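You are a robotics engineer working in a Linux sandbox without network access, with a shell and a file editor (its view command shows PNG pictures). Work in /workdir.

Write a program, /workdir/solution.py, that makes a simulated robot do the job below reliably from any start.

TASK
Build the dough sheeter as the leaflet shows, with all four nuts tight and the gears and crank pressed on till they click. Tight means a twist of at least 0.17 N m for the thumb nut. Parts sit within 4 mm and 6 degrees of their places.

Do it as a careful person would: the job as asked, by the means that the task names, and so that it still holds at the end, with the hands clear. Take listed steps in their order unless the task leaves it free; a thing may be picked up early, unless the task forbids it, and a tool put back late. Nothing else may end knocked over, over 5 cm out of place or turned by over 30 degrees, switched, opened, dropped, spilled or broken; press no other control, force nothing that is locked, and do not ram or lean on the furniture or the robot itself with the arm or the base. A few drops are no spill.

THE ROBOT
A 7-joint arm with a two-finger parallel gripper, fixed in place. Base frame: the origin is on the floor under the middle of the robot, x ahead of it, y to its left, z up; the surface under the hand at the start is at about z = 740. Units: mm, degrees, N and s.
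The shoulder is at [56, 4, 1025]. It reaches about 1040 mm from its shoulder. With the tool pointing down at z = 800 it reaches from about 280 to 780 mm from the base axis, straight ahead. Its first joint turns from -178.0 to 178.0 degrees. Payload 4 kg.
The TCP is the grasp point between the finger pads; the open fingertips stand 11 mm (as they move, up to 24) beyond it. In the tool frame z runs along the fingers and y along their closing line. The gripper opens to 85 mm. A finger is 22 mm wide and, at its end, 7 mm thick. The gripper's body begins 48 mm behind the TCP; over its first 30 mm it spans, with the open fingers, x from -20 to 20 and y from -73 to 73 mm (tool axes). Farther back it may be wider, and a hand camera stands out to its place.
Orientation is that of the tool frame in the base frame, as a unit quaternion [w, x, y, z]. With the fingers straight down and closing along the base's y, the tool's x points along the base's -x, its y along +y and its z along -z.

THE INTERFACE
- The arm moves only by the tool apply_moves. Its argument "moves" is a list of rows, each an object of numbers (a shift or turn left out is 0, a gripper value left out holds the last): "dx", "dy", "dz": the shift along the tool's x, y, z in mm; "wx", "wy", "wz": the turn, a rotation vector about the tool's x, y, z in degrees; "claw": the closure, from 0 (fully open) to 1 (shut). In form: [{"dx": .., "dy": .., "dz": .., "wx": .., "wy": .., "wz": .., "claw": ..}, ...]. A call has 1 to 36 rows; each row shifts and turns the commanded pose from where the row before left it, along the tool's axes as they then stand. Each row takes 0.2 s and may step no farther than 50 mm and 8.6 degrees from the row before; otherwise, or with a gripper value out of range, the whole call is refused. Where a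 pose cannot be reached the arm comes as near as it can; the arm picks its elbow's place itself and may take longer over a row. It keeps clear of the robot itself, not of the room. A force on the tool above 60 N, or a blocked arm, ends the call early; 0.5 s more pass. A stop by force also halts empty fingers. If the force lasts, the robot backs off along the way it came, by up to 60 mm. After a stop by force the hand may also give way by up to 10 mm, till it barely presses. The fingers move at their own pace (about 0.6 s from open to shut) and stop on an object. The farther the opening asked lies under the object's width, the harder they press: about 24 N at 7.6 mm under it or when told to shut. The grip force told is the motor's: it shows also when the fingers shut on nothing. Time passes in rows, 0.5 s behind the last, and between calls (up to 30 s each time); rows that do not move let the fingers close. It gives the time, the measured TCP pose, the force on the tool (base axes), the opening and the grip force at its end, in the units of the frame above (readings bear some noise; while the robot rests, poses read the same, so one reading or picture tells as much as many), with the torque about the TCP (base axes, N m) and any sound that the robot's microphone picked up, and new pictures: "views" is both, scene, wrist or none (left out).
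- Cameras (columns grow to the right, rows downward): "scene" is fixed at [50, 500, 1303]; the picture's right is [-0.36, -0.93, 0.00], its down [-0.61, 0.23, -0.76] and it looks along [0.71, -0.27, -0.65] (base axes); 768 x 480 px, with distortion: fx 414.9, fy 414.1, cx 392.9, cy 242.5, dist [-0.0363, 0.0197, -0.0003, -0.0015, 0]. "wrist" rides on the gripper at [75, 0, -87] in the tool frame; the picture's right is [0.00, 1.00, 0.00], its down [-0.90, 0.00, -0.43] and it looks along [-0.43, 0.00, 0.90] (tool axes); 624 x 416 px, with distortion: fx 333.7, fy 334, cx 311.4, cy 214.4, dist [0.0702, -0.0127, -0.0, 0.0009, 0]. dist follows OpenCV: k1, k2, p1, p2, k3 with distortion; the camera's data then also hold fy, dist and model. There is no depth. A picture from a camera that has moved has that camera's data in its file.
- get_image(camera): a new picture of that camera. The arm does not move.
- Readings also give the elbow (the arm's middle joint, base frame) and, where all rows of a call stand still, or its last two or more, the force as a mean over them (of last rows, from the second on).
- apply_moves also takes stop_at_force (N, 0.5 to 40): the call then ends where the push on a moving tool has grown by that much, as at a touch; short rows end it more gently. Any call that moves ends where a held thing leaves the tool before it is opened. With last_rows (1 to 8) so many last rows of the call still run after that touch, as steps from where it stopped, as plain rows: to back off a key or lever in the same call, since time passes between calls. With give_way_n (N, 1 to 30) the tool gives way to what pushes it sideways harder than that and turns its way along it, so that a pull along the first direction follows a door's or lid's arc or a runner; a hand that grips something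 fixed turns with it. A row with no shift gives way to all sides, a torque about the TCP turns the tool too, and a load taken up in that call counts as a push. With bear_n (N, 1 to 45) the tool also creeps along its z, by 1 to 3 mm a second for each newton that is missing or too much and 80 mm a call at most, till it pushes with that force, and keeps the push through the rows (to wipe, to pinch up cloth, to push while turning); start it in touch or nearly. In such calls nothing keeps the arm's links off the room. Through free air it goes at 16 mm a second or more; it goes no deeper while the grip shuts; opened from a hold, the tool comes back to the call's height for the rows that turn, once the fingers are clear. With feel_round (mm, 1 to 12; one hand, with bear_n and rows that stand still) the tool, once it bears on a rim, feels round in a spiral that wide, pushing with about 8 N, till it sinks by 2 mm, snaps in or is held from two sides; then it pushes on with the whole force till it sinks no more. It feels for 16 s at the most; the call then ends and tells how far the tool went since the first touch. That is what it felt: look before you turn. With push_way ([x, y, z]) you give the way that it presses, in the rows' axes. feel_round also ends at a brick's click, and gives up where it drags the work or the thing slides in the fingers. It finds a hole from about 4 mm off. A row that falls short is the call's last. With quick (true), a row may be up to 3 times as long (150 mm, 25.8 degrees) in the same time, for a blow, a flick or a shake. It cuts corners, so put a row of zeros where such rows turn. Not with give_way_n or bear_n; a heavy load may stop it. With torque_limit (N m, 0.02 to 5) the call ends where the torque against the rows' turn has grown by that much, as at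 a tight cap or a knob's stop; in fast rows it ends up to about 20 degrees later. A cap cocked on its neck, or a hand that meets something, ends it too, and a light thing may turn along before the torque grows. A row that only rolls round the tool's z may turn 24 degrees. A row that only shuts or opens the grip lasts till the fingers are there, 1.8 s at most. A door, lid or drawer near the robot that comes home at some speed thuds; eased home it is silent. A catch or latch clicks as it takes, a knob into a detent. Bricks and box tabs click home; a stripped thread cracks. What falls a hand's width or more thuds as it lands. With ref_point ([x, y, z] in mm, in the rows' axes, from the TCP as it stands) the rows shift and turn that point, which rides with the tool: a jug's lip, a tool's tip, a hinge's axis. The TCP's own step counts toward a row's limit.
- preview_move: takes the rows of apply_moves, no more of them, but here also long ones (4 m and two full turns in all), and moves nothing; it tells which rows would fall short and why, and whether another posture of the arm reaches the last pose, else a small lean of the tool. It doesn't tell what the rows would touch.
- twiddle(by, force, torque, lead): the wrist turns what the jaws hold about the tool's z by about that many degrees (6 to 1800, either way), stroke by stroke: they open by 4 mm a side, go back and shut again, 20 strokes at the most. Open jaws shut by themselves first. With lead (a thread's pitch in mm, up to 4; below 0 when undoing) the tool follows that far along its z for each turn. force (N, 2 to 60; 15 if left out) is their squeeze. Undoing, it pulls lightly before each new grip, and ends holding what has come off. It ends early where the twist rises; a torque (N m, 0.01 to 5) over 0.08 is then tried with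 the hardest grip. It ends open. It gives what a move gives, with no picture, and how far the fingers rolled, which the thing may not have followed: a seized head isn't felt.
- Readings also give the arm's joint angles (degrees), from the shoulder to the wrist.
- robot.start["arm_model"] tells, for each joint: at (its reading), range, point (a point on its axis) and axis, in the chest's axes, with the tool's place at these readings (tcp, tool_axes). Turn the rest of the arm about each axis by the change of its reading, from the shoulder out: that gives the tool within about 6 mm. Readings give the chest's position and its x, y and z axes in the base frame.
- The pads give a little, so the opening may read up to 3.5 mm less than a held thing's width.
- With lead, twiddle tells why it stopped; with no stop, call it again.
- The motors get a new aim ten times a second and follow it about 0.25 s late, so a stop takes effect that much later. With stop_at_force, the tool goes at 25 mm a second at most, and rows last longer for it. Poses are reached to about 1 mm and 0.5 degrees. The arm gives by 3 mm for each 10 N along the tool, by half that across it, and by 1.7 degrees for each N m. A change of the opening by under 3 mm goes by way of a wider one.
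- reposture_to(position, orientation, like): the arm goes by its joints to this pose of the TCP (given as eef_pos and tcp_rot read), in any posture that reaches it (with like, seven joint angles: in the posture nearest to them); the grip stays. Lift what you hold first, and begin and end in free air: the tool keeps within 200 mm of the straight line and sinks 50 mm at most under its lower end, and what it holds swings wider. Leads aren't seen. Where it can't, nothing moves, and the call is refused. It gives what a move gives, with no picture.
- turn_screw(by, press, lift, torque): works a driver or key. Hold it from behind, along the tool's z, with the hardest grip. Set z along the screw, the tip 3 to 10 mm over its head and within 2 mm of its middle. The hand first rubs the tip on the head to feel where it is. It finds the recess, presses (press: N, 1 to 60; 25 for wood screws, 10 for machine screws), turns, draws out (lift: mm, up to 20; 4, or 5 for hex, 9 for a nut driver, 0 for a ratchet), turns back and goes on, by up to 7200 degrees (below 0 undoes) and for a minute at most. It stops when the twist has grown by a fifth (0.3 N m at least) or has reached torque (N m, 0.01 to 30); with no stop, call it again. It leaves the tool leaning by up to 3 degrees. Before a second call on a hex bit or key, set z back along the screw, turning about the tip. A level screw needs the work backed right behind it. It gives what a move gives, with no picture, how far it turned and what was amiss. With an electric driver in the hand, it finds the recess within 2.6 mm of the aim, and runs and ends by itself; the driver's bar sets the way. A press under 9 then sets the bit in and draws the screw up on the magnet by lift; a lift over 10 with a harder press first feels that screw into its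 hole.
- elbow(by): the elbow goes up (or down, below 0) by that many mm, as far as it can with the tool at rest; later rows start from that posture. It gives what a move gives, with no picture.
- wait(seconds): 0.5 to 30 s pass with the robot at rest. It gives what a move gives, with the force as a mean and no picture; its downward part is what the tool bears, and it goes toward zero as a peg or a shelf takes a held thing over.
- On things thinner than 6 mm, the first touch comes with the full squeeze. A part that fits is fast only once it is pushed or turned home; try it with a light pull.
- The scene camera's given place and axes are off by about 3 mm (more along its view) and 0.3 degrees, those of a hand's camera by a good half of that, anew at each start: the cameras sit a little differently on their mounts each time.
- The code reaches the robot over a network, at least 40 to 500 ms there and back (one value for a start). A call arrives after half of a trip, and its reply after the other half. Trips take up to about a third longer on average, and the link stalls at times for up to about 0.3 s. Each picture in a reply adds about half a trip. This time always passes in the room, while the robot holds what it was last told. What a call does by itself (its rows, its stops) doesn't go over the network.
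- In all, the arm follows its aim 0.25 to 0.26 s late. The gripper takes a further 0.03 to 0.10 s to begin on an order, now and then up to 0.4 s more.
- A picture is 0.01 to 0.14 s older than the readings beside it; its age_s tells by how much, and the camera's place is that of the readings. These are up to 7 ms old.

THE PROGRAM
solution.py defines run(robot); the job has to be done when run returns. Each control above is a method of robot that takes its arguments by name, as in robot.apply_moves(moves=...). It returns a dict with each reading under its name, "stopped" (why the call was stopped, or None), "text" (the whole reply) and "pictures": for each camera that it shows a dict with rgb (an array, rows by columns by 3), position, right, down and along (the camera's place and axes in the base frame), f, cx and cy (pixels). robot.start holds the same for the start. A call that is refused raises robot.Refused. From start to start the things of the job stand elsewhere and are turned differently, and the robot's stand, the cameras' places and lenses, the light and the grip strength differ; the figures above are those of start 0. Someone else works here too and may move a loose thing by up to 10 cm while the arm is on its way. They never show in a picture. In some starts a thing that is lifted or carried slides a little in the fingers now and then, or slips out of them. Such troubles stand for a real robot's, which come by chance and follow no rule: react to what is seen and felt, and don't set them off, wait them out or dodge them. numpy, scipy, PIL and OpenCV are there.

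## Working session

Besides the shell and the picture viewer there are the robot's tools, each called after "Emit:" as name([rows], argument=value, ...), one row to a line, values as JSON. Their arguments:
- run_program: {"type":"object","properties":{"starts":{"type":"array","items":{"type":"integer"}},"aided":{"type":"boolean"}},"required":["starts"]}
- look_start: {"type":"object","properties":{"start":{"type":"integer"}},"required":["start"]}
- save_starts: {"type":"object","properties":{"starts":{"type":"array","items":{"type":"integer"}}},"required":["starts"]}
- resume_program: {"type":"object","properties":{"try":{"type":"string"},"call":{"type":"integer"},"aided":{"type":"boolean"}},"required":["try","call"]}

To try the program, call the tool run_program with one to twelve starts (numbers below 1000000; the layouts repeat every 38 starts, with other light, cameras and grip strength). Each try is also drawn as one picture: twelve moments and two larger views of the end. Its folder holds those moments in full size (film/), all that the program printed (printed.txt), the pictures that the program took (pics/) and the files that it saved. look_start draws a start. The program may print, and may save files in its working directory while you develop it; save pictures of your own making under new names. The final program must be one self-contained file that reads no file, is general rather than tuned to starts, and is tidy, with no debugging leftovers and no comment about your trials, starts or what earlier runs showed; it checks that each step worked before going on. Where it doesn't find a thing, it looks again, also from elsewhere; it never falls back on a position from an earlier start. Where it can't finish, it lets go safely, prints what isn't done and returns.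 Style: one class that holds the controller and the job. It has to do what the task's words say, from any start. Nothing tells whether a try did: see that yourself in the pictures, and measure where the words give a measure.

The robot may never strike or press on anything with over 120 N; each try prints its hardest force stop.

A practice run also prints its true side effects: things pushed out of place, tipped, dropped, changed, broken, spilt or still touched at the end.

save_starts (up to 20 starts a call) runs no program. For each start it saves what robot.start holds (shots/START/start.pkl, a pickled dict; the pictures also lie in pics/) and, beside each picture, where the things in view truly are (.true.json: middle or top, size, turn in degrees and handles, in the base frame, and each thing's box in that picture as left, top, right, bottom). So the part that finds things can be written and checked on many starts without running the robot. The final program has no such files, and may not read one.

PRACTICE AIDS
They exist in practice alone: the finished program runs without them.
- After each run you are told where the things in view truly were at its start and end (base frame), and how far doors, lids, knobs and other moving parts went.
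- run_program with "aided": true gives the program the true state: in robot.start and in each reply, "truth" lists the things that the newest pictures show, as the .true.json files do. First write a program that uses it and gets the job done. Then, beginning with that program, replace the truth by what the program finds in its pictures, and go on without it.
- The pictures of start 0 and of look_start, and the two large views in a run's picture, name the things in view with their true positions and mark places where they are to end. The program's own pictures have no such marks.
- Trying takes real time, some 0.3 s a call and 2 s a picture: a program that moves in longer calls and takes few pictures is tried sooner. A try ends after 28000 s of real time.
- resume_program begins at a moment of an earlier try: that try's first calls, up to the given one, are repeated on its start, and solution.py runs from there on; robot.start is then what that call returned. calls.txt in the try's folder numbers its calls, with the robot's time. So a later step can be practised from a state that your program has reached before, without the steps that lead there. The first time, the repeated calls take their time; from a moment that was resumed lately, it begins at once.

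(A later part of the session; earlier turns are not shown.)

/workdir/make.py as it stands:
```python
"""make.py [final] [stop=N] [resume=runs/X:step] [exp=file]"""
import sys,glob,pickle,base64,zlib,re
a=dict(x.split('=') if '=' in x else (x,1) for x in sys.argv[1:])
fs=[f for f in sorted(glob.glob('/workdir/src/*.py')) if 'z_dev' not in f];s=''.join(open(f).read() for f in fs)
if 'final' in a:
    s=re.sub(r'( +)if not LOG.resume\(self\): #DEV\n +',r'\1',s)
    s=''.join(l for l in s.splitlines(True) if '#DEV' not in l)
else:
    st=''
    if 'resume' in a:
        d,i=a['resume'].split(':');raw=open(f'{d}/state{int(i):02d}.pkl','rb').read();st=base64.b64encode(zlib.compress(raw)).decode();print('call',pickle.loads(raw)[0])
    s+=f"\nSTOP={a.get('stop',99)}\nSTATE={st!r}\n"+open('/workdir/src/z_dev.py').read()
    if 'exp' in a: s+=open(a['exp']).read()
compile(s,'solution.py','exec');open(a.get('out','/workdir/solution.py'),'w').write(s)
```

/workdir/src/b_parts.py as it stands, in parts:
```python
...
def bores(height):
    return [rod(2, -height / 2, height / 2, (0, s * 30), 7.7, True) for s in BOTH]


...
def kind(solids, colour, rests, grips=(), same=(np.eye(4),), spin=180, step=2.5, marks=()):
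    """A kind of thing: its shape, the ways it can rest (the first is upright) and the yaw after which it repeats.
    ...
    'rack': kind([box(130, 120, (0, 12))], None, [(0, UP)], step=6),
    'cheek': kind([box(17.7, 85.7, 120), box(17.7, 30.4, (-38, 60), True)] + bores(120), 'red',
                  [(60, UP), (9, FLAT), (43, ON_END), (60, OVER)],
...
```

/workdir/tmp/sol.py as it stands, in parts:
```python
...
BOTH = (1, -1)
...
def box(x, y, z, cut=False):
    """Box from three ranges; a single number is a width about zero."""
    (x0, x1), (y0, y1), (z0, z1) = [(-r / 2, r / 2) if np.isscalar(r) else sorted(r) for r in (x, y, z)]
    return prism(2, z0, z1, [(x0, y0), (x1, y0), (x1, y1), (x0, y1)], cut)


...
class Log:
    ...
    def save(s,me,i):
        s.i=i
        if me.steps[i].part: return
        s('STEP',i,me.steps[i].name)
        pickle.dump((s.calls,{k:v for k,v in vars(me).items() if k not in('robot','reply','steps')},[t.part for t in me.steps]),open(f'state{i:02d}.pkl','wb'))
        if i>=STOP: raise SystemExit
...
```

```bash
cd /workdir && python3 - <<'E'
s=open('src/b_parts.py').read()
s=s.replace("""kind([box(17.7, 85.7, 120), box(17.7, 30.4, (-38, 60), True)] + bores(120), 'red',""","""kind([box(17.7, (s * 15.2, s * 42.85), 120) for s in BOTH] + [box(17.7, 30.4, (-60, -38))] + bores(120), 'red',""")
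open('src/b_parts.py','w').write(s)
E
export OMP_NUM_THREADS=1 OPENBLAS_NUM_THREADS=1; python3 tmp/plan.py 13 0
```

```text
START 13 [410.75 238.28] 39.3892479205324
cheek           c0.4 o44 s0 [-0. 29. 60.] [550.   0.  -0. -76.] [341.   0.  -0.   2.] 0.4s 
cheek           c0.4 o44 s0 [-0. 29. 60.] [495.   0.  -0.  77.] [505.   0.  -0.   1.] 0.4s 
bronze bearing  c1.3 o42 s22 [ 0.  0. 20.] [611.  -0.  -0.  46.] [343.   0.  -0. -84.] 0.5s 
bronze bearing  c1.4 o42 s22 [ 0.  0. 20.] [642.   0.  -0.  74.] [506.   0.  -0. -86.] 0.4s 
white roller    c0.3 o56 s0 [-0.  0. 13.] [678.   0.   0. -50.] [424.   0.  -0.   5.] 0.4s 
gap block       c1.1 o42 s0 [ 0.  0. 32.] [578.   0.  -0. -10.] [343.   0.  -0. -84.] 0.5s 
gap block       c1.2 o42 s0 [ 0.  0. 32.] [588.  -0.  -0.  20.] [506.   0.  -0. -86.] 1.6s shift from [ 59. 665.  59.   4. -20.  11.] to [440. 448.]
steel roller    c1.3 o56 s0 [-0.  0. 13.] [690.   6.  -8. -51.] [424.   0.  -0.   5.] 0.4s 
top bearing     c2.1 o42 s0 [ 0.  0. 30.] [339.   0.   0.  63.] [343.   0.  -0. -84.] 0.4s 
top bearing     c2.1 o42 s0 [ 0.  0. 30.] [435.   0.   0. -69.] [506.   0.  -0. -86.] 0.3s 
cap bar         c1.2 o34 s0 [ 0.  0. 19.] [453.  -0.   0. -22.] [343.   0.  -0. -84.] 0.3s 
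cap bar         c1.3 o34 s0 [ 0.  0. 19.] [629.  -0.  -0.  55.] [506.   0.  -0. -86.] 0.2s 
thumb nut       c0.4 o40 s0 [-0.  0. 20.] [353.   0.   0.   7.] [347.   0.  -0.  11.] 1.4s 
thumb nut       c0.0 o40 s0 [-0.  0. 20.] [428.  -0.  -0.  -6.] [341.   0.  -0.   1.] 1.5s 
thumb nut       c0.1 o40 s0 [-0.  0. 20.] [529.  -0.  -0.   7.] [509.   0.  -0.   8.] 1.4s 
thumb nut       c0.0 o40 s0 [-0.  0. 20.] [648.   0.  -0.  -2.] [505.   0.  -0.   1.] 1.5s 
white gear      c4.2 o65 s0 [ 3.  0. 17.] [465.   9.   3. -72.] [586.  -1.  10.   4.] 1.5s 
black gear      c6.9 o65 s0 [ 4.  0. 12.] [487. -20.  -2.  95.] [640. -13.  21.  -6.] 2.1s 
crank           c0.3 o37 s0 [29. 58. 18.] [535.  -0.  -0. -47.] [573.   0.  -0.  -2.] 0.6s 
feed bridge     c1.3 o20 s0 [-60.   0.  56.] [678.  -0.  -0.  67.] [377.   0.  -0. -74.] 0.7s 
START 0 [629.9  102.01] -93.6765862421451
cheek           c1.3 o44 s0 [ -0. -29.  60.] [670.   0.  -0. -85.] [577.  -0.   0.  68.] 0.4s 
cheek           c1.3 o44 s0 [ -0. -29.  60.] [604.   0.  -0.  58.] [536.  -0.   0.  84.] 0.4s 
bronze bearing  c0.5 o42 s22 [ 0.  0. 20.] [351.   0.   0.  10.] [604.  -0.   0. -21.] 0.4s 
bronze bearing  c0.2 o42 s22 [ 0.  0. 20.] [532.  -0.  -0.  20.] [565.  -0.   0.  -6.] 0.4s 
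white roller    c1.5 o56 s0 [-0.  0. 13.] [531.  -0.  -0. 109.] [579.  -0.   0.  76.] 0.5s 
gap block       c0.4 o42 s0 [ 0.  0. 32.] [455.   0.   0.  30.] [604.  -0.   0. -21.] 0.4s 
gap block       c2.6 o42 s0 [ 0.  0. 32.] [281.  -0.   0. -77.] [565.  -0.   0.  -6.] 0.4s 
steel roller    c1.5 o56 s0 [-0.  0. 13.] [598.   0.   0. 107.] [579.  -0.   0.  76.] 0.3s 
top bearing     c1.0 o42 s0 [ 0.  0. 30.] [574.   0.  -0.   0.] [604.  -0.   0. -21.] 0.2s 
top bearing     c3.4 o42 s0 [ 0. -3. 30.] [677.   3. -10.  16.] [508.  -1. -10.  -6.] 0.3s 
cap bar         c0.7 o34 s0 [ 0.  0. 19.] [580.  -0.   0. -87.] [604.  -0.   0. -21.] 0.6s shift from [ 51. 724. -20. -37. -15. -67.] to [524. 348.]
cap bar         c0.2 o34 s0 [ 0.  0. 19.] [642.   0.  -0. -27.] [565.  -0.   0.  -6.] 0.2s 
thumb nut       c0.1 o40 s0 [-0.  0. 20.] [579.  -0.  -0.   5.] [576.  -0.   0.   7.] 3.9s shift from [ 35. 691.  48.  -1. -10.  -5.] to [532. 336.]
thumb nut       c0.1 o40 s0 [-0.  0. 20.] [580.  -0.  -0.   1.] [632.  -0.   0.  10.] 3.9s shift from [ 39. 672.  48.   1. -10.   6.] to [508. 368.]
thumb nut       c0.1 o40 s0 [-0.  0. 20.] [685.  -0.  -0.   1.] [535.  -0.   0.  -6.] 1.3s 
white gear      c5.1 o65 s0 [ 3.  0. 17.] [405.   8.   6. -53.] [563.  10.   0. -88.] 1.5s 
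black gear      c5.5 o65 s0 [ 2.  0. 13.] [332.   9.   4. -68.] [480.  11. -14. -86.] 1.4s 
crank           c1.5 o37 s0 [29. 58. 18.] [450.  -0.  -0. -76.] [620.  -0.   0. -89.] 0.5s 
feed bridge     c0.2 o20 s0 [60.  0. 56.] [381.   0.   0. -14.] [502.  -0.   0.  -9.] 0.5s 
```

```bash
cd /workdir && python3 make.py stop=13
```

```text
(no output)
```

Emit:
run_program(starts=[8])

```text
start 8: the program ran to its end; ended at 576 s after 298 calls; force stops 0; side effects: none; picture: runs/012_start8/film.png
truly, at the start (base frame, mm): sheeter base middle [397.0, 49.0, 821.0], turned -95.0 degrees; slotted cheek middle [567.0, 114.0, 800.0], turned -83.0 degrees; cap bar middle [700.0, 275.0, 748.0], turned 9.0 degrees; low bronze bearing middle [319.0, 433.0, 750.0], turned 126.0 degrees; gap block middle [510.0, 524.0, 761.0], turned -131.0 degrees; top bearing middle [255.0, 397.0, 757.0], turned 79.0 degrees; slotted cheek middle [529.0, 247.0, 800.0], turned -76.0 degrees; cap bar middle [503.0, 327.0, 748.0], turned -94.0 degrees; low bronze bearing middle [378.0, 247.0, 750.0], turned -175.0 degrees; gap block middle [254.0, 237.0, 761.0], turned 110.0 degrees; top bearing middle [514.0, 436.0, 757.0], turned -113.0 degrees; white roller middle [460.0, -288.0, 766.0], turned -180.0 degrees; steel roller middle [532.0, -295.0, 766.0], turned 180.0 degrees; feed bridge middle [337.0, -353.0, 785.0], turned -42.0 degrees; thumb nut middle [652.0, 382.0, 748.0], turned 105.0 degrees; thumb nut middle [359.0, 494.0, 748.0], turned 5.0 degrees
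truly, at the end (base frame, mm): sheeter base middle [397.0, 49.0, 821.0], turned -95.0 degrees; slotted cheek middle [434.0, 128.0, 817.0], turned -96.0 degrees; cap bar middle [700.0, 275.0, 748.0], turned 9.0 degrees; low bronze bearing middle [418.0, -35.0, 789.0], turned 85.0 degrees; gap block middle [510.0, 524.0, 761.0], turned -131.0 degrees; top bearing middle [255.0, 397.0, 757.0], turned 79.0 degrees; slotted cheek middle [418.0, -36.0, 817.0], turned 84.0 degrees; cap bar middle [503.0, 327.0, 748.0], turned -94.0 degrees; low bronze bearing middle [434.0, 127.0, 789.0], turned 84.0 degrees; gap block middle [254.0, 237.0, 761.0], turned 110.0 degrees; top bearing middle [514.0, 436.0, 757.0], turned -113.0 degrees; white roller middle [460.0, -288.0, 766.0], turned -180.0 degrees; steel roller middle [532.0, -295.0, 766.0], turned 180.0 degrees; feed bridge middle [337.0, -353.0, 785.0], turned -42.0 degrees; thumb nut middle [652.0, 382.0, 748.0], turned 105.0 degrees; thumb nut middle [359.0, 494.0, 748.0], turned 5.0 degrees
Traceback (most recent call last):
  File "solution.py", line 1282, in run
    else: me.run()
          ~~~~~~^^
  File "solution.py", line 1227, in run
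    self.build(step)
    ~~~~~~~~~~^^^^^^
  File "solution.py", line 1219, in build
    raise RuntimeError(f'the {step.name} could not be mounted')
RuntimeError: the white roller could not be mounted

step 4 real 850 4:the white roller is not where it was; 4:the white roller is not where it was
```

```bash
cd /workdir && cut -c1-260 runs/012_start8/log.txt | head -150; ls runs/012_start8
```

```text
[1 14s 14r] reposture [-81.1, 38.1, -1.3, 55.2, -23.6, 93.7, 105.8]
[2 15s 16r]    mv 3 w85  [ 273.9 -507.9 1057.6] e [-0.7 -0.2 -0.7] 0.3 F [-0.3, -0.6, 0.4] M [0.03, 0.0, 0.04] w 85.2 q [-1, 55, -24, 94, 106] 
[4 18s 20r]    mv 8 w85  [ 390.6 -439.3 1058.9] e [-0.4  1.3  0.6] 0.5 F [-0.8, -0.6, 0.4] M [-0.01, -0.01, 0.0] w 85.2 q [-6, 55, -21, 93, 105] 
[6 20s 24r]    mv 8 w85  [ 487.2 -346.  1059.4] e [-0.6  1.4  1.1] 0.2 F [-0.2, -0.5, -0.2] M [0.01, -0.01, 0.0] w 85.2 q [-10, 55, -19, 93, 103] 
[8 22s 29r]    mv 8 w85  [ 556.1 -232.4 1057.6] e [-3.   1.2 -0.7] 0.2 F [0.4, -0.3, -0.2] M [-0.01, -0.03, 0.0] w 85.2 q [-14, 56, -17, 92, 102] 
[10 25s 34r]    mv 9 w85  [ 600.8 -105.5 1060. ] e [0.  0.4 1.7] 0.3 F [-0.1, 0.3, -0.7] M [0.01, -0.03, -0.02] w 85.2 q [-15, 54, -15, 92, 101] 
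[12 27s 38r]    mv 8 w85  [ 610.9   28.8 1059. ] e [0.6 0.7 0.7] 0.3 F [-0.2, 0.2, -0.3] M [0.03, -0.03, -0.02] w 85.2 q [-19, 54, -13, 92, 100] 
[14 30s 42r]    mv 8 w85  [ 586.1  160.  1058.8] e [-1.  -0.4  0.5] 0.1 F [0.2, -0.5, -1.0] M [0.02, -0.04, 0.01] w 85.2 q [-23, 55, -11, 92, 98] 
[16 32s 46r]    mv 8 w85  [ 529.6  283.7 1060. ] e [-3.   0.5  1.7] 0.2 F [-0.2, 0.1, -0.6] M [-0.01, -0.02, 0.0] w 85.2 q [-26, 55, -8, 91, 97] 
[18 35s 51r]    mv 9 w85  [ 451.3  388.2 1057.6] e [ 1.2 -0.9 -0.7] 0.4 F [0.0, -0.7, 0.6] M [0.03, 0.0, 0.02] w 85.2 q [-30, 55, -6, 91, 96] 
[20 37s 55r]    mv 8 w85  [ 344.8  470.9 1056.3] e [ 0.5 -1.  -2. ] 0.2 F [-0.1, 0.1, 1.0] M [0.01, 0.03, 0.0] w 85.2 q [-33, 55, -4, 90, 94] 
[22 40s 60r]    mv 8 w85  [ 222.   525.  1056.3] e [ 0.3 -1.7 -2. ] 0.4 F [0.5, 0.0, 0.3] M [-0.01, -0.01, -0.01] w 85.2 q [-34, 55, -3, 90, 94] 
[24 42s 64r]    mv 9 w85  [  90.1  549.1 1058.4] e [ 0.7 -1.1  0.1] 0.2 F [0.3, -0.4, 0.8] M [0.04, -0.01, 0.01] w 85.2 q [-38, 55, -1, 90, 93] 
[25 42s 72r] found base:[427.  47. 740.]:0.71
[26 54s 80r]    mv 22 w85  [ 370.5  101.  1018.2] e [-0.2 -0.9 -1.5] 0.1 F [-0.2, 0.3, -0.1] M [-0.01, 0.02, -0.01] w 85.2 q [-19, 106, 2, 68, 108] 
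[28 59s 85r]    mv 20 w85  [ 477.6   55.5 1019.3] e [-1.1 -1.4 -0.4] 0.5 F [-0.5, 0.0, -0.1] M [0.01, 0.01, -0.02] w 85.2 q [0, 91, 0, 72, 0] 
[30 64s 90r]    mv 20 w85  [ 384.8  -14.3 1019.2] e [-0.9 -0.1 -0.5] 0.3 F [0.5, 0.0, -0.2] M [-0.02, -0.04, 0.0] w 85.2 q [17, 108, -1, 69, -108] 
[31 64s 92r] base [-0.79 -1.07] 0.02 found 0.71 of 3872
[31 64s 96r] found white roller:[ 461. -280.  766.]:0.68 steel roller:[ 532. -278.  766.]:0.59
[32 73s 103r]    mv 20 w85  [ 540.  -309.3  947.8] e [-2.3 -0.1 -0.8] 0.5 F [-0.3, 0.2, 0.3] M [0.0, -0.02, -0.01] w 85.2 q [10, 66, -6, 74, 4] 
[33 73s 111r] found cheek:[567. 114. 800.]:0.76 cheek:[529. 246. 800.]:0.72 white roller:[ 461. -281.  766.]:0.69 feed bridge:[ 338. -354.  785.]:0.65 steel roller:[ 532. -279.  766.]:0.52
[33 73s 116r] found top bearing:[514. 436. 757.]:0.88 top bearing:[255. 397. 757.]:0.87 gap block:[511. 524. 762.]:0.85 cap bar:[701. 275. 748.]:0.82 bronze bearing:[378. 247. 750.]:0.81 thumb nut:[234. 295. 748.]:0.81 cap bar:[503. 327. 748.]:0.81 thumb nut:[
[33 73s 118r] found crank:[ 344. -136.  750.]:0.68
[33 73s 123r] base [-0.1   0.07] -0.05 found 0.69 of 3952
[33 73s 123r] correction [0.41 0.24 0.27] [-0.08 -0.18 -0.01] missing []
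[33 73s 123r] STEP 0 cheek
[34 97s 142r]    mv 23 w85  [538.2 109.6 955.1] e [ 0.1 -0.9 -0.2] 0.4 F [0.1, -1.5, 1.0] M [0.0, 0.0, -0.01] w 85.2 q [-25, 84, 13, 68, 73] 
[35 97s 144r] again cheek [ 0.36 -0.25] -0.49 found 0.68 0.68 of 190
[35 97s 144r] grasp cheek [ 13.02 491.13 145.06   0.    -0.    83.24] opening 43.7 [ -0.   -29.    60.26]
[36 99s 146r]    mv 5 w44  [537.9 110.5 891.8] e [-0.5 -0.  -0.5] 0.5 F [0.9, 0.7, 0.4] M [-0.02, 0.04, 0.02] w 44.7 q [-23, 90, 15, 58, 70] 
[37 100s 147r]    mv 1   [538.  110.6 892.2] e [-0.4  0.1 -0.1] 0.2 F [0.3, -0.2, -0.1] M [0.01, 0.02, 0.01] w 44.7 q [-23, 90, 16, 58, 70] 
[38 102s 149r]    mv 7  {'stop_at_force': 10} [538.6 110.  860.3] e [ 0.2 -0.5  0. ] 0.3 F [-0.6, 0.0, -0.1] M [0.02, 0.02, -0.01] w 44.7 q [-22, 92, 17, 53, 69] 
[39 103s 150r]    mv 1 w0  [538.3 110.  859.8] e [-0.1 -0.5 -0.5] 0.1 F [0.2, -1.3, -0.8] M [0.0, 0.07, -0.01] w 28.1 q [-22, 93, 17, 53, 69] 
[40 104s 153r]    mv 4   [538.2 110.4 905.7] e [-0.2 -0.1  0.4] 0.2 F [-0.1, 0.2, -3.6] M [-0.03, 0.12, -0.04] w 28.1 q [-23, 89, 15, 60, 70] 
[41 108s 158r]    mv 15   [ 403.2  129.9 1036.7] e [-1.3  0.2 -1.1] 0.6 F [-0.6, -0.4, -4.0] M [0.03, 0.12, 0.03] w 28.1 q [-26, 98, 6, 73, 58] 
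[42 108s 160r] in hand [-0.24 -0.07  0.68] [-0.12  0.02 -0.35] found 0.60 of 196
[42 108s 160r] base [-0.12 -0.47] -0.04 found 0.73 of 275
[42 108s 160r] host base [ 0.02 -0.02  0.  ] [-0.04  0.03 -0.01] found 0.73 of 274
[43 109s 161r]    mv 3   [ 403.4  130.1 1023.8] e [-1.3  0.6 -1.6] 0.4 F [0.4, -0.2, -3.2] M [0.04, 0.08, -0.01] w 28.1 q [-26, 99, 6, 70, 57] 
[44 110s 163r]    mv 1   [ 404.6  129.4 1025.4] e [-0.1 -0.1 -0. ] 0.3 F [0.2, 0.5, -3.6] M [0.0, 0.08, 0.0] w 28.1 q [-26, 99, 5, 71, 58] 
[45 111s 164r]    mv 1   [ 404.2  129.2 1025.5] e [-0.5 -0.3  0.1] 0.4 F [0.0, -0.5, -3.0] M [0.03, 0.08, 0.01] w 28.1 q [-26, 99, 5, 70, 58] 
[46 112s 165r]    mv 1   [ 404.7  129.7 1026.1] e [0.  0.2 0.7] 0.3 F [-0.2, -0.3, -3.0] M [-0.01, 0.11, 0.0] w 28.1 q [-26, 98, 6, 71, 58] 
[47 113s 165r]    mv 1   [ 404.7  129.7 1025. ] e [ 0.   0.2 -0.4] 0.4 F [-0.4, -0.6, -3.9] M [0.01, 0.11, 0.01] w 28.1 q [-26, 99, 5, 71, 57] 
[48 115s 168r]    mv 7  {'stop_at_force': 4} [ 405.4  129.9 1015.6] e [0.8 0.4 0.2] 0.4 F [0.9, 0.5, -2.9] M [-0.01, 0.1, -0.01] w 28.1 q [-26, 100, 6, 69, 57] 
[48 115s 168r] entered None -6.844938709041145 
[49 121s 179r]    mv 27  {'stop_at_force': 10} [404.9 129.3 880.3] e [ 0.3 -0.2 -1. ] 0.3 F [-1.3, 1.5, -2.8] M [0.0, 0.13, 0.02] w 28.1 q [-23, 114, 13, 45, 51] 
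[50 122s 183r]    mv 5  {'stop_at_force': 5} [404.9 129.3 876.9] e [ 0.3 -0.2  2.4] 0.5 F [-0.2, 0.8, -3.3] M [0.02, 0.08, 0.01] w 28.1 q [-23, 115, 13, 44, 50] stopped in row 4: the force on the tool changed by as much as was asked; the commanded pose now lie
[50 122s 183r] seated 0.49763177388271923 [0.45 0.37 0.5 ]
[51 123s 184r]    mv 1 w35  [404.9 129.3 877. ] e [0.  0.  0.1] 0.0 F [-0.2, 0.8, 0.1] M [-0.01, 0.04, -0.02] w 34.7 q [-23, 115, 13, 44, 50] 
[52 125s 186r]    mv 7   [405.5 128.8 972.2] e [ 0.6 -0.8  0.3] 0.2 F [-0.1, -0.6, 0.4] M [0.02, 0.01, -0.02] w 34.7 q [-25, 106, 7, 61, 56] 
[53 126s 187r]    mv 1 w85  [405.6 128.8 972.2] e [ 0.7 -0.8  0.3] 0.0 F [-0.2, -0.2, -1.0] M [0.05, -0.05, -0.01] w 84.5 q [-25, 106, 7, 61, 56] 
[54 126s 188r] base [ 0.69 -0.28] -0.15 found 0.74 of 614
[54 126s 188r] check cheek [ 0.   -0.02  0.65] [ 0.01  0.12 -0.59] found 0.74 of 179
[54 126s 188r] STEP 1 cheek
[55 130s 192r]    mv 11 w85  [501.3 238.7 955.6] e [ 0.7 -0.5  0.3] 0.3 F [0.0, 0.6, 0.8] M [0.02, 0.01, -0.01] w 84.5 q [-28, 82, 16, 69, 63] 
[56 130s 194r] again cheek [0.15 0.16] -0.24 found 0.74 0.74 of 190
[56 130s 194r] grasp cheek [ 28.52 501.74 145.06   0.    -0.    74.99] opening 43.7 [-0.   29.   60.26]
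[57 132s 196r]    mv 5 w44  [500.9 240.1 890.6] e [ 0.2  0.6 -1.7] 0.5 F [-0.6, -0.4, -0.4] M [0.0, 0.01, -0.01] w 44.8 q [-26, 88, 18, 59, 61] 
[58 133s 197r]    mv 1   [500.8 238.4 893.2] e [ 0.1 -1.1  0.9] 0.3 F [-0.1, -0.7, -0.5] M [0.02, 0.0, 0.01] w 44.8 q [-26, 88, 18, 59, 60] 
[59 134s 198r]    mv 1   [500.6 239.8 892.3] e [-0.1  0.3  0. ] 0.4 F [-0.4, -0.6, 0.0] M [-0.03, -0.02, 0.02] w 44.8 q [-26, 88, 18, 59, 60] 
[60 134s 198r]    mv 1   [500.7 239.6 892.6] e [-0.   0.1  0.3] 0.3 F [0.8, -0.4, -0.3] M [0.06, 0.01, -0.01] w 44.8 q [-26, 88, 18, 59, 60] 
[61 135s 199r]    mv 1   [500.6 239.9 892.2] e [-0.1  0.4 -0.1] 0.4 F [-0.6, 0.1, 0.2] M [0.0, 0.01, 0.02] w 44.8 q [-26, 88, 18, 59, 60] 
[62 137s 200r]    mv 7  {'stop_at_force': 10} [499.9 240.6 860.4] e [-0.8  1.1  0.1] 0.2 F [0.4, -0.2, 0.3] M [0.02, -0.03, 0.01] w 44.8 q [-25, 90, 20, 55, 58] 
[63 138s 202r]    mv 1 w0  [499.9 240.7 860.3] e [-0.8  1.2  0. ] 0.5 F [0.4, 0.5, -0.2] M [-0.02, 0.01, -0.03] w 28.1 q [-25, 90, 20, 54, 58] 
[64 140s 204r]    mv 4   [500.6 240.1 905.1] e [-0.1  0.6 -0.2] 0.2 F [0.2, 0.7, -2.8] M [-0.02, 0.09, 0.03] w 28.1 q [-27, 87, 18, 61, 60] 
[66 148s 217r]    mv 37   [ 447.4  -41.4 1039.3] e [-0.1 -0.6  1. ] 0.2 F [0.3, -0.5, -3.7] M [-0.03, -0.1, 0.06] w 28.1 q [15, 94, -3, 74, -86] 
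[67 148s 219r] in hand [-0.05 -0.43  0.91] [ 0.15  0.15 -0.17] found 0.76 of 196
[67 148s 219r] base [-0.63  1.13] 0.22 found 0.67 of 279
[67 148s 219r] host base [-0.04 -0.06 -0.  ] [ 0.01 -0.02  0.03] found 0.69 of 261
[68 150s 221r]    mv 3   [ 446.9  -39.7 1026.8] e [ 0.2 -0.1  0.6] 0.4 F [0.3, 0.3, -3.7] M [0.0, -0.07, -0.01] w 28.1 q [15, 96, -4, 72, -86] 
[69 151s 223r]    mv 1   [ 447.1  -39.8 1026.6] e [ 0.4 -0.2  0.4] 0.4 F [1.4, 0.0, -3.1] M [0.0, -0.09, -0.03] w 28.1 q [15, 96, -4, 72, -86] 
[70 152s 224r]    mv 1   [ 446.7  -38.8 1026.6] e [-0.   0.8  0.4] 0.3 F [0.1, 0.3, -4.2] M [-0.02, -0.09, -0.01] w 28.1 q [15, 96, -4, 73, -86] 
[71 152s 225r]    mv 1   [ 445.8  -39.6 1025.3] e [-0.9  0.  -0.9] 0.4 F [-0.4, 0.4, -2.6] M [-0.02, -0.09, -0.04] w 28.1 q [15, 97, -4, 72, -85] 
[72 153s 227r]    mv 1   [ 447.1  -39.8 1026.7] e [ 0.4 -0.2  0.5] 0.3 F [-0.8, 0.9, -3.6] M [-0.03, -0.06, -0.01] w 28.1 q [15, 96, -4, 73, -86] 
[73 155s 230r]    mv 7  {'stop_at_force': 4} [ 446.7  -39.4 1016.4] e [-0.   0.2  0.2] 0.3 F [0.3, 0.2, -3.5] M [-0.01, -0.09, 0.0] w 28.1 q [15, 97, -4, 71, -86] 
[73 155s 230r] entered None -6.714674388380246 
[74 161s 241r]    mv 27  {'stop_at_force': 10} [447.1 -39.4 882. ] e [0.4 0.2 0.1] 0.4 F [-1.2, -0.2, -2.8] M [-0.02, -0.06, 0.05] w 28.1 q [14, 111, -8, 47, -82] 
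[75 163s 245r]    mv 6  {'stop_at_force': 5} [447.3 -39.4 878.3] e [0.6 0.2 4.3] 0.2 F [-1.2, -0.6, -3.6] M [-0.01, -0.13, 0.04] w 28.1 q [14, 111, -8, 46, -82] stopped in row 4: the force on the tool changed by as much as was asked; the commanded pose now lie
[75 163s 245r] seated 1.1029791478393483 [-0.27  0.51  1.1 ]
[76 164s 246r]    mv 1 w35  [447.8 -39.6 879. ] e [ 0.5 -0.2  0.7] 0.0 F [-0.1, 0.2, -0.2] M [-0.02, -0.01, 0.0] w 34.9 q [14, 111, -8, 46, -82] 
[77 166s 248r]    mv 7   [449.3 -40.4 974.6] e [ 0.9 -0.7  1.3] 0.2 F [-0.2, -0.2, 0.2] M [0.0, -0.02, -0.02] w 34.9 q [16, 102, -5, 63, -85] 
[78 167s 249r]    mv 1 w85  [449.2 -40.4 974.1] e [ 0.8 -0.7  0.8] 0.0 F [0.1, 0.3, 0.2] M [0.04, 0.01, -0.01] w 84.9 q [16, 102, -5, 63, -85] 
[79 167s 251r] base [0.43 0.16] -0.01 found 0.73 of 723
[79 167s 251r] check cheek [0.44 0.31 0.61] [ 0.12  0.03 -0.31] found 0.76 of 182
[79 167s 251r] STEP 2 bronze bearing
[80 176s 258r]    mv 35 w85  [379.  247.5 865.6] e [0.6 1.  0.2] 0.4 F [0.2, 0.4, -0.4] M [-0.01, -0.01, 0.02] w 84.9 q [-26, 109, 17, 46, 41] 
[81 176s 259r] again bronze bearing [-0.05  0.31] -0.23 found 0.80 0.80 of 145
[81 176s 259r] grasp bronze bearing [ 37.79 402.98  55.23  -0.     0.    57.41] opening 41.8 [ 0.    0.   20.43]
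[82 178s 261r]    mv 6 w42  [378.1 246.9 793.9] e [-0.2  0.1  1.5] 0.3 F [0.0, -1.0, -0.6] M [0.03, -0.01, 0.01] w 42.1 q [-22, 113, 23, 34, 36] 
[83 179s 262r]    mv 1   [378.8 247.6 793.4] e [0.5 0.8 1. ] 0.4 F [0.1, 0.6, 0.5] M [0.02, 0.0, 0.03] w 42.1 q [-21, 114, 23, 33, 36] 
[84 180s 263r]    mv 1   [378.7 246.2 792.3] e [ 0.4 -0.6 -0.1] 0.4 F [0.4, -0.5, 0.5] M [-0.02, 0.0, 0.02] w 42.1 q [-21, 113, 23, 34, 35] 
[85 180s 264r]    mv 1   [378.7 246.3 792. ] e [ 0.4 -0.5 -0.4] 0.6 F [0.1, -0.1, -0.5] M [-0.02, -0.01, 0.02] w 42.1 q [-22, 113, 23, 34, 36] 
[86 181s 264r]    mv 1   [378.4 247.4 791.5] e [ 0.1  0.6 -0.9] 0.5 F [0.0, 0.1, -0.2] M [-0.03, -0.05, -0.03] w 42.1 q [-21, 114, 23, 33, 35] 
[87 183s 266r]    mv 5  {'stop_at_force': 10} [377.8 247.8 769.5] e [-0.5  1.  -0.9] 0.4 F [-0.1, 0.2, 0.4] M [-0.02, 0.0, 0.01] w 42.1 q [-19, 114, 25, 30, 34] 
[88 184s 267r]    mv 1 w0  [377.9 247.5 770.4] e [-0.4  0.7 -0. ] 0.4 F [-0.1, 0.1, 1.7] M [0.04, -0.02, -0.03] w 25.8 q [-19, 114, 25, 30, 34] 
[89 185s 270r]    mv 4   [378.5 247.3 815.6] e [0.2 0.5 0.2] 0.4 F [-0.3, 0.7, -1.5] M [-0.01, -0.02, 0.0] w 25.8 q [-23, 112, 21, 37, 37] 
[90 192s 282r]    mv 29   [432.2 127.2 921.7] e [-2.4 -0.7 -0.7] 0.5 F [0.3, 0.1, -0.3] M [0.01, -0.01, 0.02] w 25.8 q [-5, 107, 2, 53, -27] 
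[91 192s 284r] in hand [-0.35  0.38  1.48] [ 0.14 -1.44  0.27] found 0.70 of 139
[91 192s 284r] base [-0.06 -1.1 ] 0.04 found 0.64 of 444
[91 192s 284r] host cheek [-0.08  0.14  0.  ] [ 0.   -0.   -0.62] found 0.67 of 69
[92 193s 286r]    mv 3   [435.4 127.7 910.3] e [ 0.7  0.4 -0.6] 0.3 F [0.2, 0.4, -0.8] M [-0.02, 0.0, 0.02] w 25.8 q [-4, 109, 4, 49, -29] 
[93 194s 288r]    mv 1   [434.8 126.9 911. ] e [ 0.1 -0.4  0.1] 0.3 F [0.7, -0.7, -1.0] M [0.0, -0.01, -0.02] w 25.8 q [-4, 109, 4, 49, -29] 
[94 195s 289r]    mv 1   [434.8 127.7 911.9] e [0.1 0.4 1. ] 0.5 F [0.4, 0.9, -1.0] M [0.01, -0.02, 0.02] w 25.8 q [-5, 109, 3, 50, -28] 
[95 196s 290r]    mv 1   [434.3 127.2 910. ] e [-0.4 -0.1 -0.9] 0.2 F [-1.2, 0.0, -1.4] M [0.01, -0.02, 0.01] w 25.8 q [-5, 109, 3, 49, -28] 
[96 197s 292r]    mv 1   [435.2 127.8 911.2] e [0.5 0.5 0.3] 0.2 F [-0.9, -0.8, -1.0] M [-0.02, 0.01, 0.02] w 25.8 q [-5, 109, 3, 49, -28] 
[97 199s 298r]    mv 7  {'stop_at_force': 4} [435.1 127.8 905.5] e [0.4 0.5 4.6] 0.2 F [-0.7, 0.5, 0.1] M [-0.03, 0.0, 0.0] w 25.8 q [-4, 109, 3, 48, -28] stopped in row 7: the force on the tool changed by as much as was asked; the commanded pose now lies on t
[97 199s 298r] entered stopped in row 7: the force on the tool changed by as much as was asked; the commanded pose now lies on the row's line, as far along as the tool got -2.3889499035717705 
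[98 207s 314r]    mv 3  {'bear_n': 8, 'feel_round': 3, 'push_way': [-0.026152722813099473, -0.0005645563161978975, 0.9996577996322962]} [434.1 127.2 825.3] e [ -1.   -0.6 -80.2] 0.4 F [0.6, -0.3, -0.9] M [-0.03, 0.02, 0.03] w 25.8 q [-3, 116, 5, 34, -30] the t
[98 207s 314r] felt -82.59133487344008 time: 207.3 | eef_pos: [434.1, 127.2, 825.3] | tcp_rot: [0.002, 0.999, -0.052, 0.015] | force: [0.6, -0.3, -0.9] | mean force: [-0.27, 0.12, -0.85] | moment: [-0.03, 0.02, 0.03] | gripper_width: 25.8 | finger_force: 28.2 
[99 209s 320r]    mv 5  {'stop_at_force': 5} [433.4 127.5 832.2] e [-0.7  0.3  0.3] 0.2 F [-1.0, 0.3, -1.8] M [-0.01, -0.03, -0.01] w 25.8 q [-3, 115, 4, 35, -30] 
[99 209s 320r] seated 22.307971328296667 [-0.07 -1.2  22.31]
[100 210s 321r]    mv 1 w33  [433.5 127.5 832.2] e [-0.6  0.3  0.3] 0.2 F [0.5, 0.2, -0.3] M [-0.02, -0.02, 0.03] w 32.7 q [-3, 115, 4, 35, -30] 
[101 212s 323r]    mv 7   [429.8 128.4 926.2] e [-1.5  0.7 -0.6] 0.3 F [-0.3, 0.2, 0.4] M [0.0, 0.01, -0.01] w 32.7 q [-4, 109, 3, 51, -28] 
[102 213s 324r]    mv 1 w85  [429.9 128.5 926. ] e [-1.4  0.8 -0.8] 0.3 F [-0.2, -0.8, 0.1] M [0.05, -0.03, -0.02] w 84.9 q [-4, 109, 3, 51, -28] 
[103 213s 325r] base [0.06 0.34] 0.11 found 0.65 of 592
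[103 213s 325r] check bronze bearing [0.37 0.18 0.68] [ 0.09  0.66 -1.04] found 0.67 of 38
[103 213s 325r] STEP 3 bronze bearing
[104 219s 329r]    mv 19 w85  [319.4 432.3 865.5] e [-0.2  0.1  0.1] 0.3 F [0.4, 0.0, 0.2] M [-0.01, 0.0, -0.01] w 84.9 q [-17, 89, 13, 54, -34] 
[105 219s 331r] again bronze bearing [-0.25 -0.14] -0.47 found 0.79 0.79 of 145
[105 219s 331r] grasp bronze bearing [ 59.03 504.09  55.23  -0.    -0.   -23.45] opening 41.8 [ 0.    0.   20.43]
[106 221s 334r]    mv 6 w42  [318.3 432.8 792.2] e [-1.   0.7 -0.2] 0.4 F [-0.4, -0.2, -0.7] M [0.01, -0.01, -0.01] w 42.6 q [-15, 93, 16, 44, -36] 
[107 222s 335r]    mv 1   [319.9 432.2 792.6] e [0.6 0.1 0.2] 0.5 F [0.1, -1.0, -0.1] M [0.07, 0.02, 0.0] w 42.6 q [-15, 93, 15, 44, -36] 
[108 222s 336r]    mv 1   [319.2 431.4 792.7] e [-0.1 -0.7  0.3] 0.2 F [-0.3, -0.1, 0.9] M [-0.01, -0.04, 0.01] w 42.6 q [-15, 93, 15, 44, -36] 
[109 224s 337r]    mv 5  {'stop_at_force': 10} [319.4 432.4 770.1] e [ 0.1  0.3 -0.3] 0.2 F [0.3, -0.4, 0.8] M [-0.01, 0.02, -0.02] w 42.6 q [-14, 94, 16, 41, -36] 
[110 225s 339r]    mv 1 w0  [319.5 432.  770.5] e [ 0.2 -0.1  0.1] 0.1 F [0.9, 0.1, 0.1] M [-0.03, -0.03, -0.01] w 25.9 q [-14, 94, 16, 42, -36] 
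[111 226s 341r]    mv 4   [319.6 432.  815.9] e [ 0.3 -0.1  0.5] 0.2 F [-0.2, -0.6, -1.0] M [-0.02, 0.04, -0.04] w 25.9 q [-16, 92, 14, 47, -35] 
[112 233s 351r]    mv 28   [419.1 -36.8 922.3] e [ 0.4 -0.7 -0.2] 0.3 F [0.2, 0.8, -1.8] M [0.02, -0.02, -0.03] w 25.9 q [0, 113, 0, 51, 0] 
[113 233s 353r] in hand [-0.65  0.59  1.61] [ 0.24 -0.94  0.17] found 0.75 of 139
[113 233s 353r] base [-0.38  0.21] -0.24 found 0.69 of 513
[113 233s 353r] host cheek [ 0.28  0.3  -0.  ] [ 0.01 -0.02 -0.25] found 0.78 of 66
[114 234s 356r]    mv 3   [419.  -35.8 911. ] e [ 0.3 -0.2 -0.1] 0.4 F [0.1, 0.7, -1.1] M [-0.01, 0.01, -0.03] w 25.9 q [0, 115, 0, 48, 0] 
[115 235s 358r]    mv 1   [418.6 -34.8 910.8] e [-0.1  0.8 -0.3] 0.2 F [0.9, 1.2, -0.8] M [0.01, 0.0, -0.01] w 25.9 q [0, 115, 0, 48, -1] 
[116 236s 360r]    mv 1   [419.3 -35.9 911.6] e [ 0.6 -0.3  0.5] 0.2 F [-0.4, -0.3, -1.3] M [0.0, -0.01, -0.04] w 25.9 q [0, 115, 0, 48, 0] 
[117 237s 362r]    mv 1   [418.2 -36.4 911.1] e [-0.5 -0.8 -0. ] 0.4 F [-0.5, 0.1, -1.0] M [-0.01, 0.0, -0.02] w 25.9 q [0, 115, 0, 47, 0] 
[118 238s 363r]    mv 1   [419.3 -35.7 910.5] e [ 0.6 -0.1 -0.6] 0.2 F [-0.1, 0.3, -1.1] M [-0.01, 0.03, 0.0] w 25.9 q [0, 115, 0, 48, 0] 
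[119 240s 368r]    mv 7  {'stop_at_force': 4} [418.8 -35.  904.8] e [0.1 0.6 3.7] 0.2 F [-0.1, 0.4, 0.4] M [0.0, 0.03, 0.0] w 25.9 q [0, 115, 0, 47, 0] stopped in row 7: the force on the tool changed by as much as was asked; the commanded pose now lies on the 
[119 240s 368r] entered stopped in row 7: the force on the tool changed by as much as was asked; the commanded pose now lies on the row's line, as far along as the tool got -3.3158034719504457 
[120 248s 390r]    mv 3  {'bear_n': 8, 'feel_round': 3, 'push_way': [-0.016421509617477015, -0.005243710360460685, 0.9998514077221918]} [417.7 -35.6 824.6] e [ -1.1  -0.6 -80.2] 0.5 F [-0.1, -0.6, -1.5] M [-0.03, 0.03, -0.02] w 25.9 q [0, 121, 1, 32, -1] the t
[120 248s 390r] felt -83.50792386118408 time: 247.9 | eef_pos: [417.7, -35.6, 824.6] | tcp_rot: [0.006, 0.999, -0.047, 0.005] | force: [-0.1, -0.6, -1.5] | mean force: [-0.25, 0.1, -1.23] | moment: [-0.03, 0.03, -0.02] | gripper_width: 25.9 | finger_force: 27.
[121 250s 394r]    mv 6  {'stop_at_force': 5} [418.  -35.1 832.3] e [0.3 0.5 0.2] 0.0 F [0.1, -0.5, -1.5] M [0.01, -0.01, 0.01] w 25.9 q [0, 121, 1, 33, -1] 
[121 250s 394r] seated 22.192114667386942 [-0.22 -0.89 22.19]
[122 251s 395r]    mv 1 w33  [418.  -35.1 832.4] e [0.3 0.5 0.3] 0.0 F [0.0, -0.2, 0.5] M [-0.01, 0.04, 0.0] w 32.9 q [0, 121, 1, 33, -1] 
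[123 253s 397r]    mv 7   [416.5 -34.3 928.1] e [-0.3  0.1  1. ] 0.1 F [0.4, 0.5, -0.3] M [0.0, 0.01, 0.02] w 32.9 q [0, 113, 1, 51, -1] 
[124 254s 398r]    mv 1 w85  [416.5 -34.2 928.2] e [-0.3  0.2  1.1] 0.0 F [0.3, -0.2, -0.8] M [-0.01, 0.0, -0.01] w 85.1 q [0, 113, 1, 51, -1] 
[125 254s 400r] base [0.12 0.14] -0.05 found 0.70 of 666
[125 254s 400r] check bronze bearing [-0.47  0.17  0.15] [0.07 0.55 1.26] found 0.73 of 34
[125 254s 400r] STEP 4 white roller
[126 261s 407r]    mv 25 w85  [ 460.4 -280.4  873.4] e [-0.4  0.1 -0.8] 0.3 F [-0.5, -0.1, -0.2] M [0.0, 0.02, -0.04] w 85.1 q [21, 93, -15, 55, -42] 
[127 261s 409r] again white roller [ 0.79 -0.42] 0.34 found 0.49 0.31 of 55
[127 261s 409r] TROUBLE the white roller is not where it was
calls.txt
film
film.png
log.txt
pics
printed.txt
solution.py
state00.pkl
state01.pkl
state02.pkl
state03.pkl
state04.pkl
v035_00_take.jpg
v042_00_hand.jpg
v054_00_check.jpg
v056_01_take.jpg
v067_01_hand.jpg
v079_01_check.jpg
v081_02_take.jpg
v091_02_hand.jpg
v103_02_check.jpg
v105_03_take.jpg
v113_03_hand.jpg
v125_03_check.jpg
v127_04_take.jpg
v242_04_take.jpg
```

View /workdir/runs/012_start8/film.png

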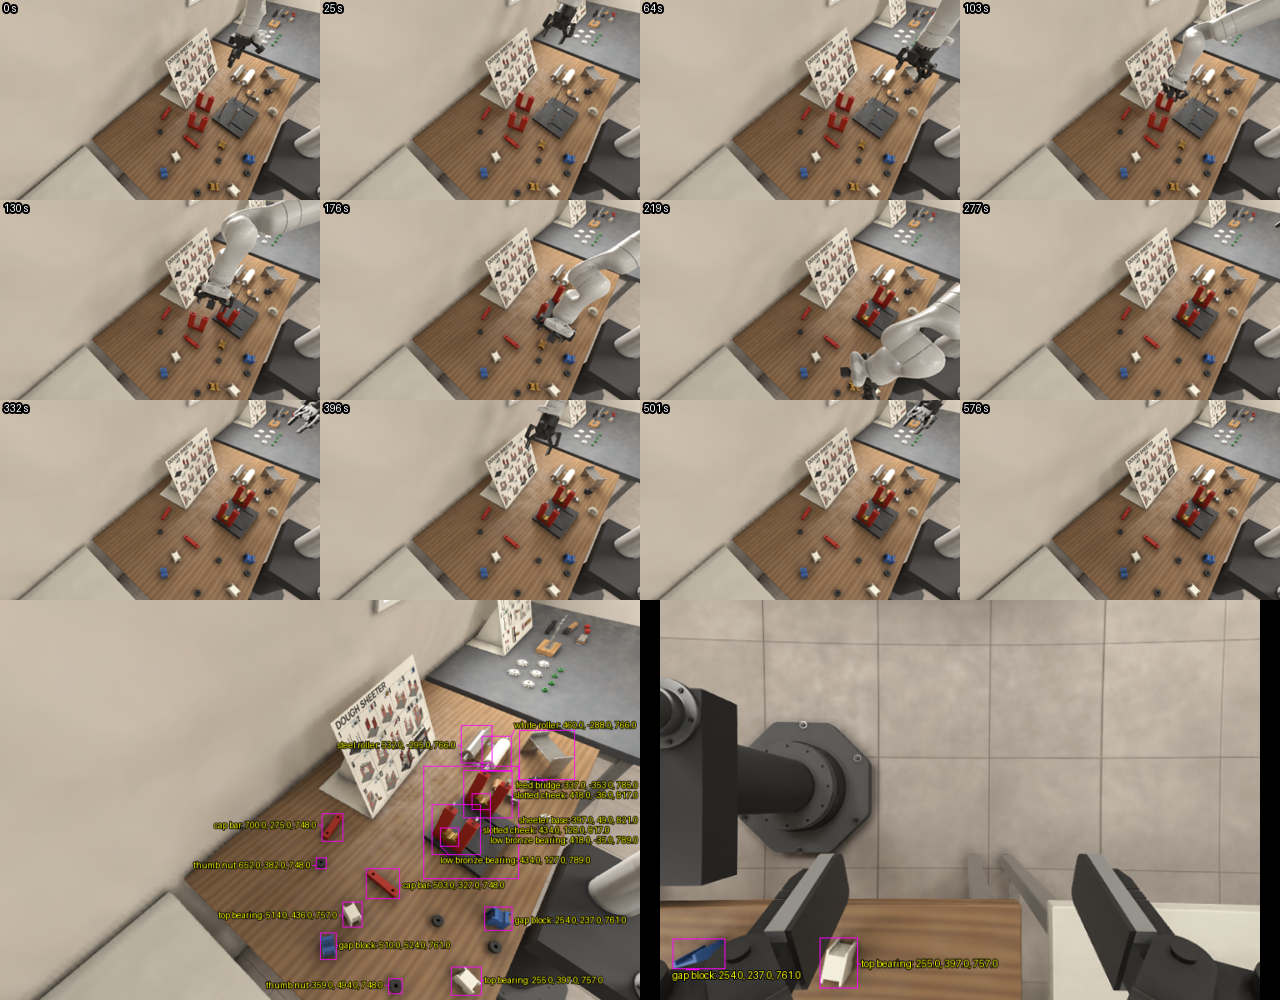

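```bash
cd /workdir && cat > tmp/vs.py <<'E'
import sys,numpy as np,cv2
from PIL import Image
fs=sys.argv[1:];ims=[np.array(Image.open(f).convert('RGB')) for f in fs]
cols=2 if len(ims)<=4 else 3
w=900 if cols==2 else 640
ims=[cv2.putText(cv2.resize(i,(w,w*2//3),interpolation=cv2.INTER_AREA),f.split('start')[-1],(5,18),0,.6,(255,255,0),2) for i,f in zip(ims,fs)]
while len(ims)%cols: ims.append(ims[0]*0)
Image.fromarray(np.vstack([np.hstack(ims[i:i+cols]) for i in range(0,len(ims),cols)])).save('/workdir/tmp/a.png')
E
cd runs/012_start8; python3 ../../tmp/vs.py v042* v091* v103* v127*
```

```text
(no output)
```

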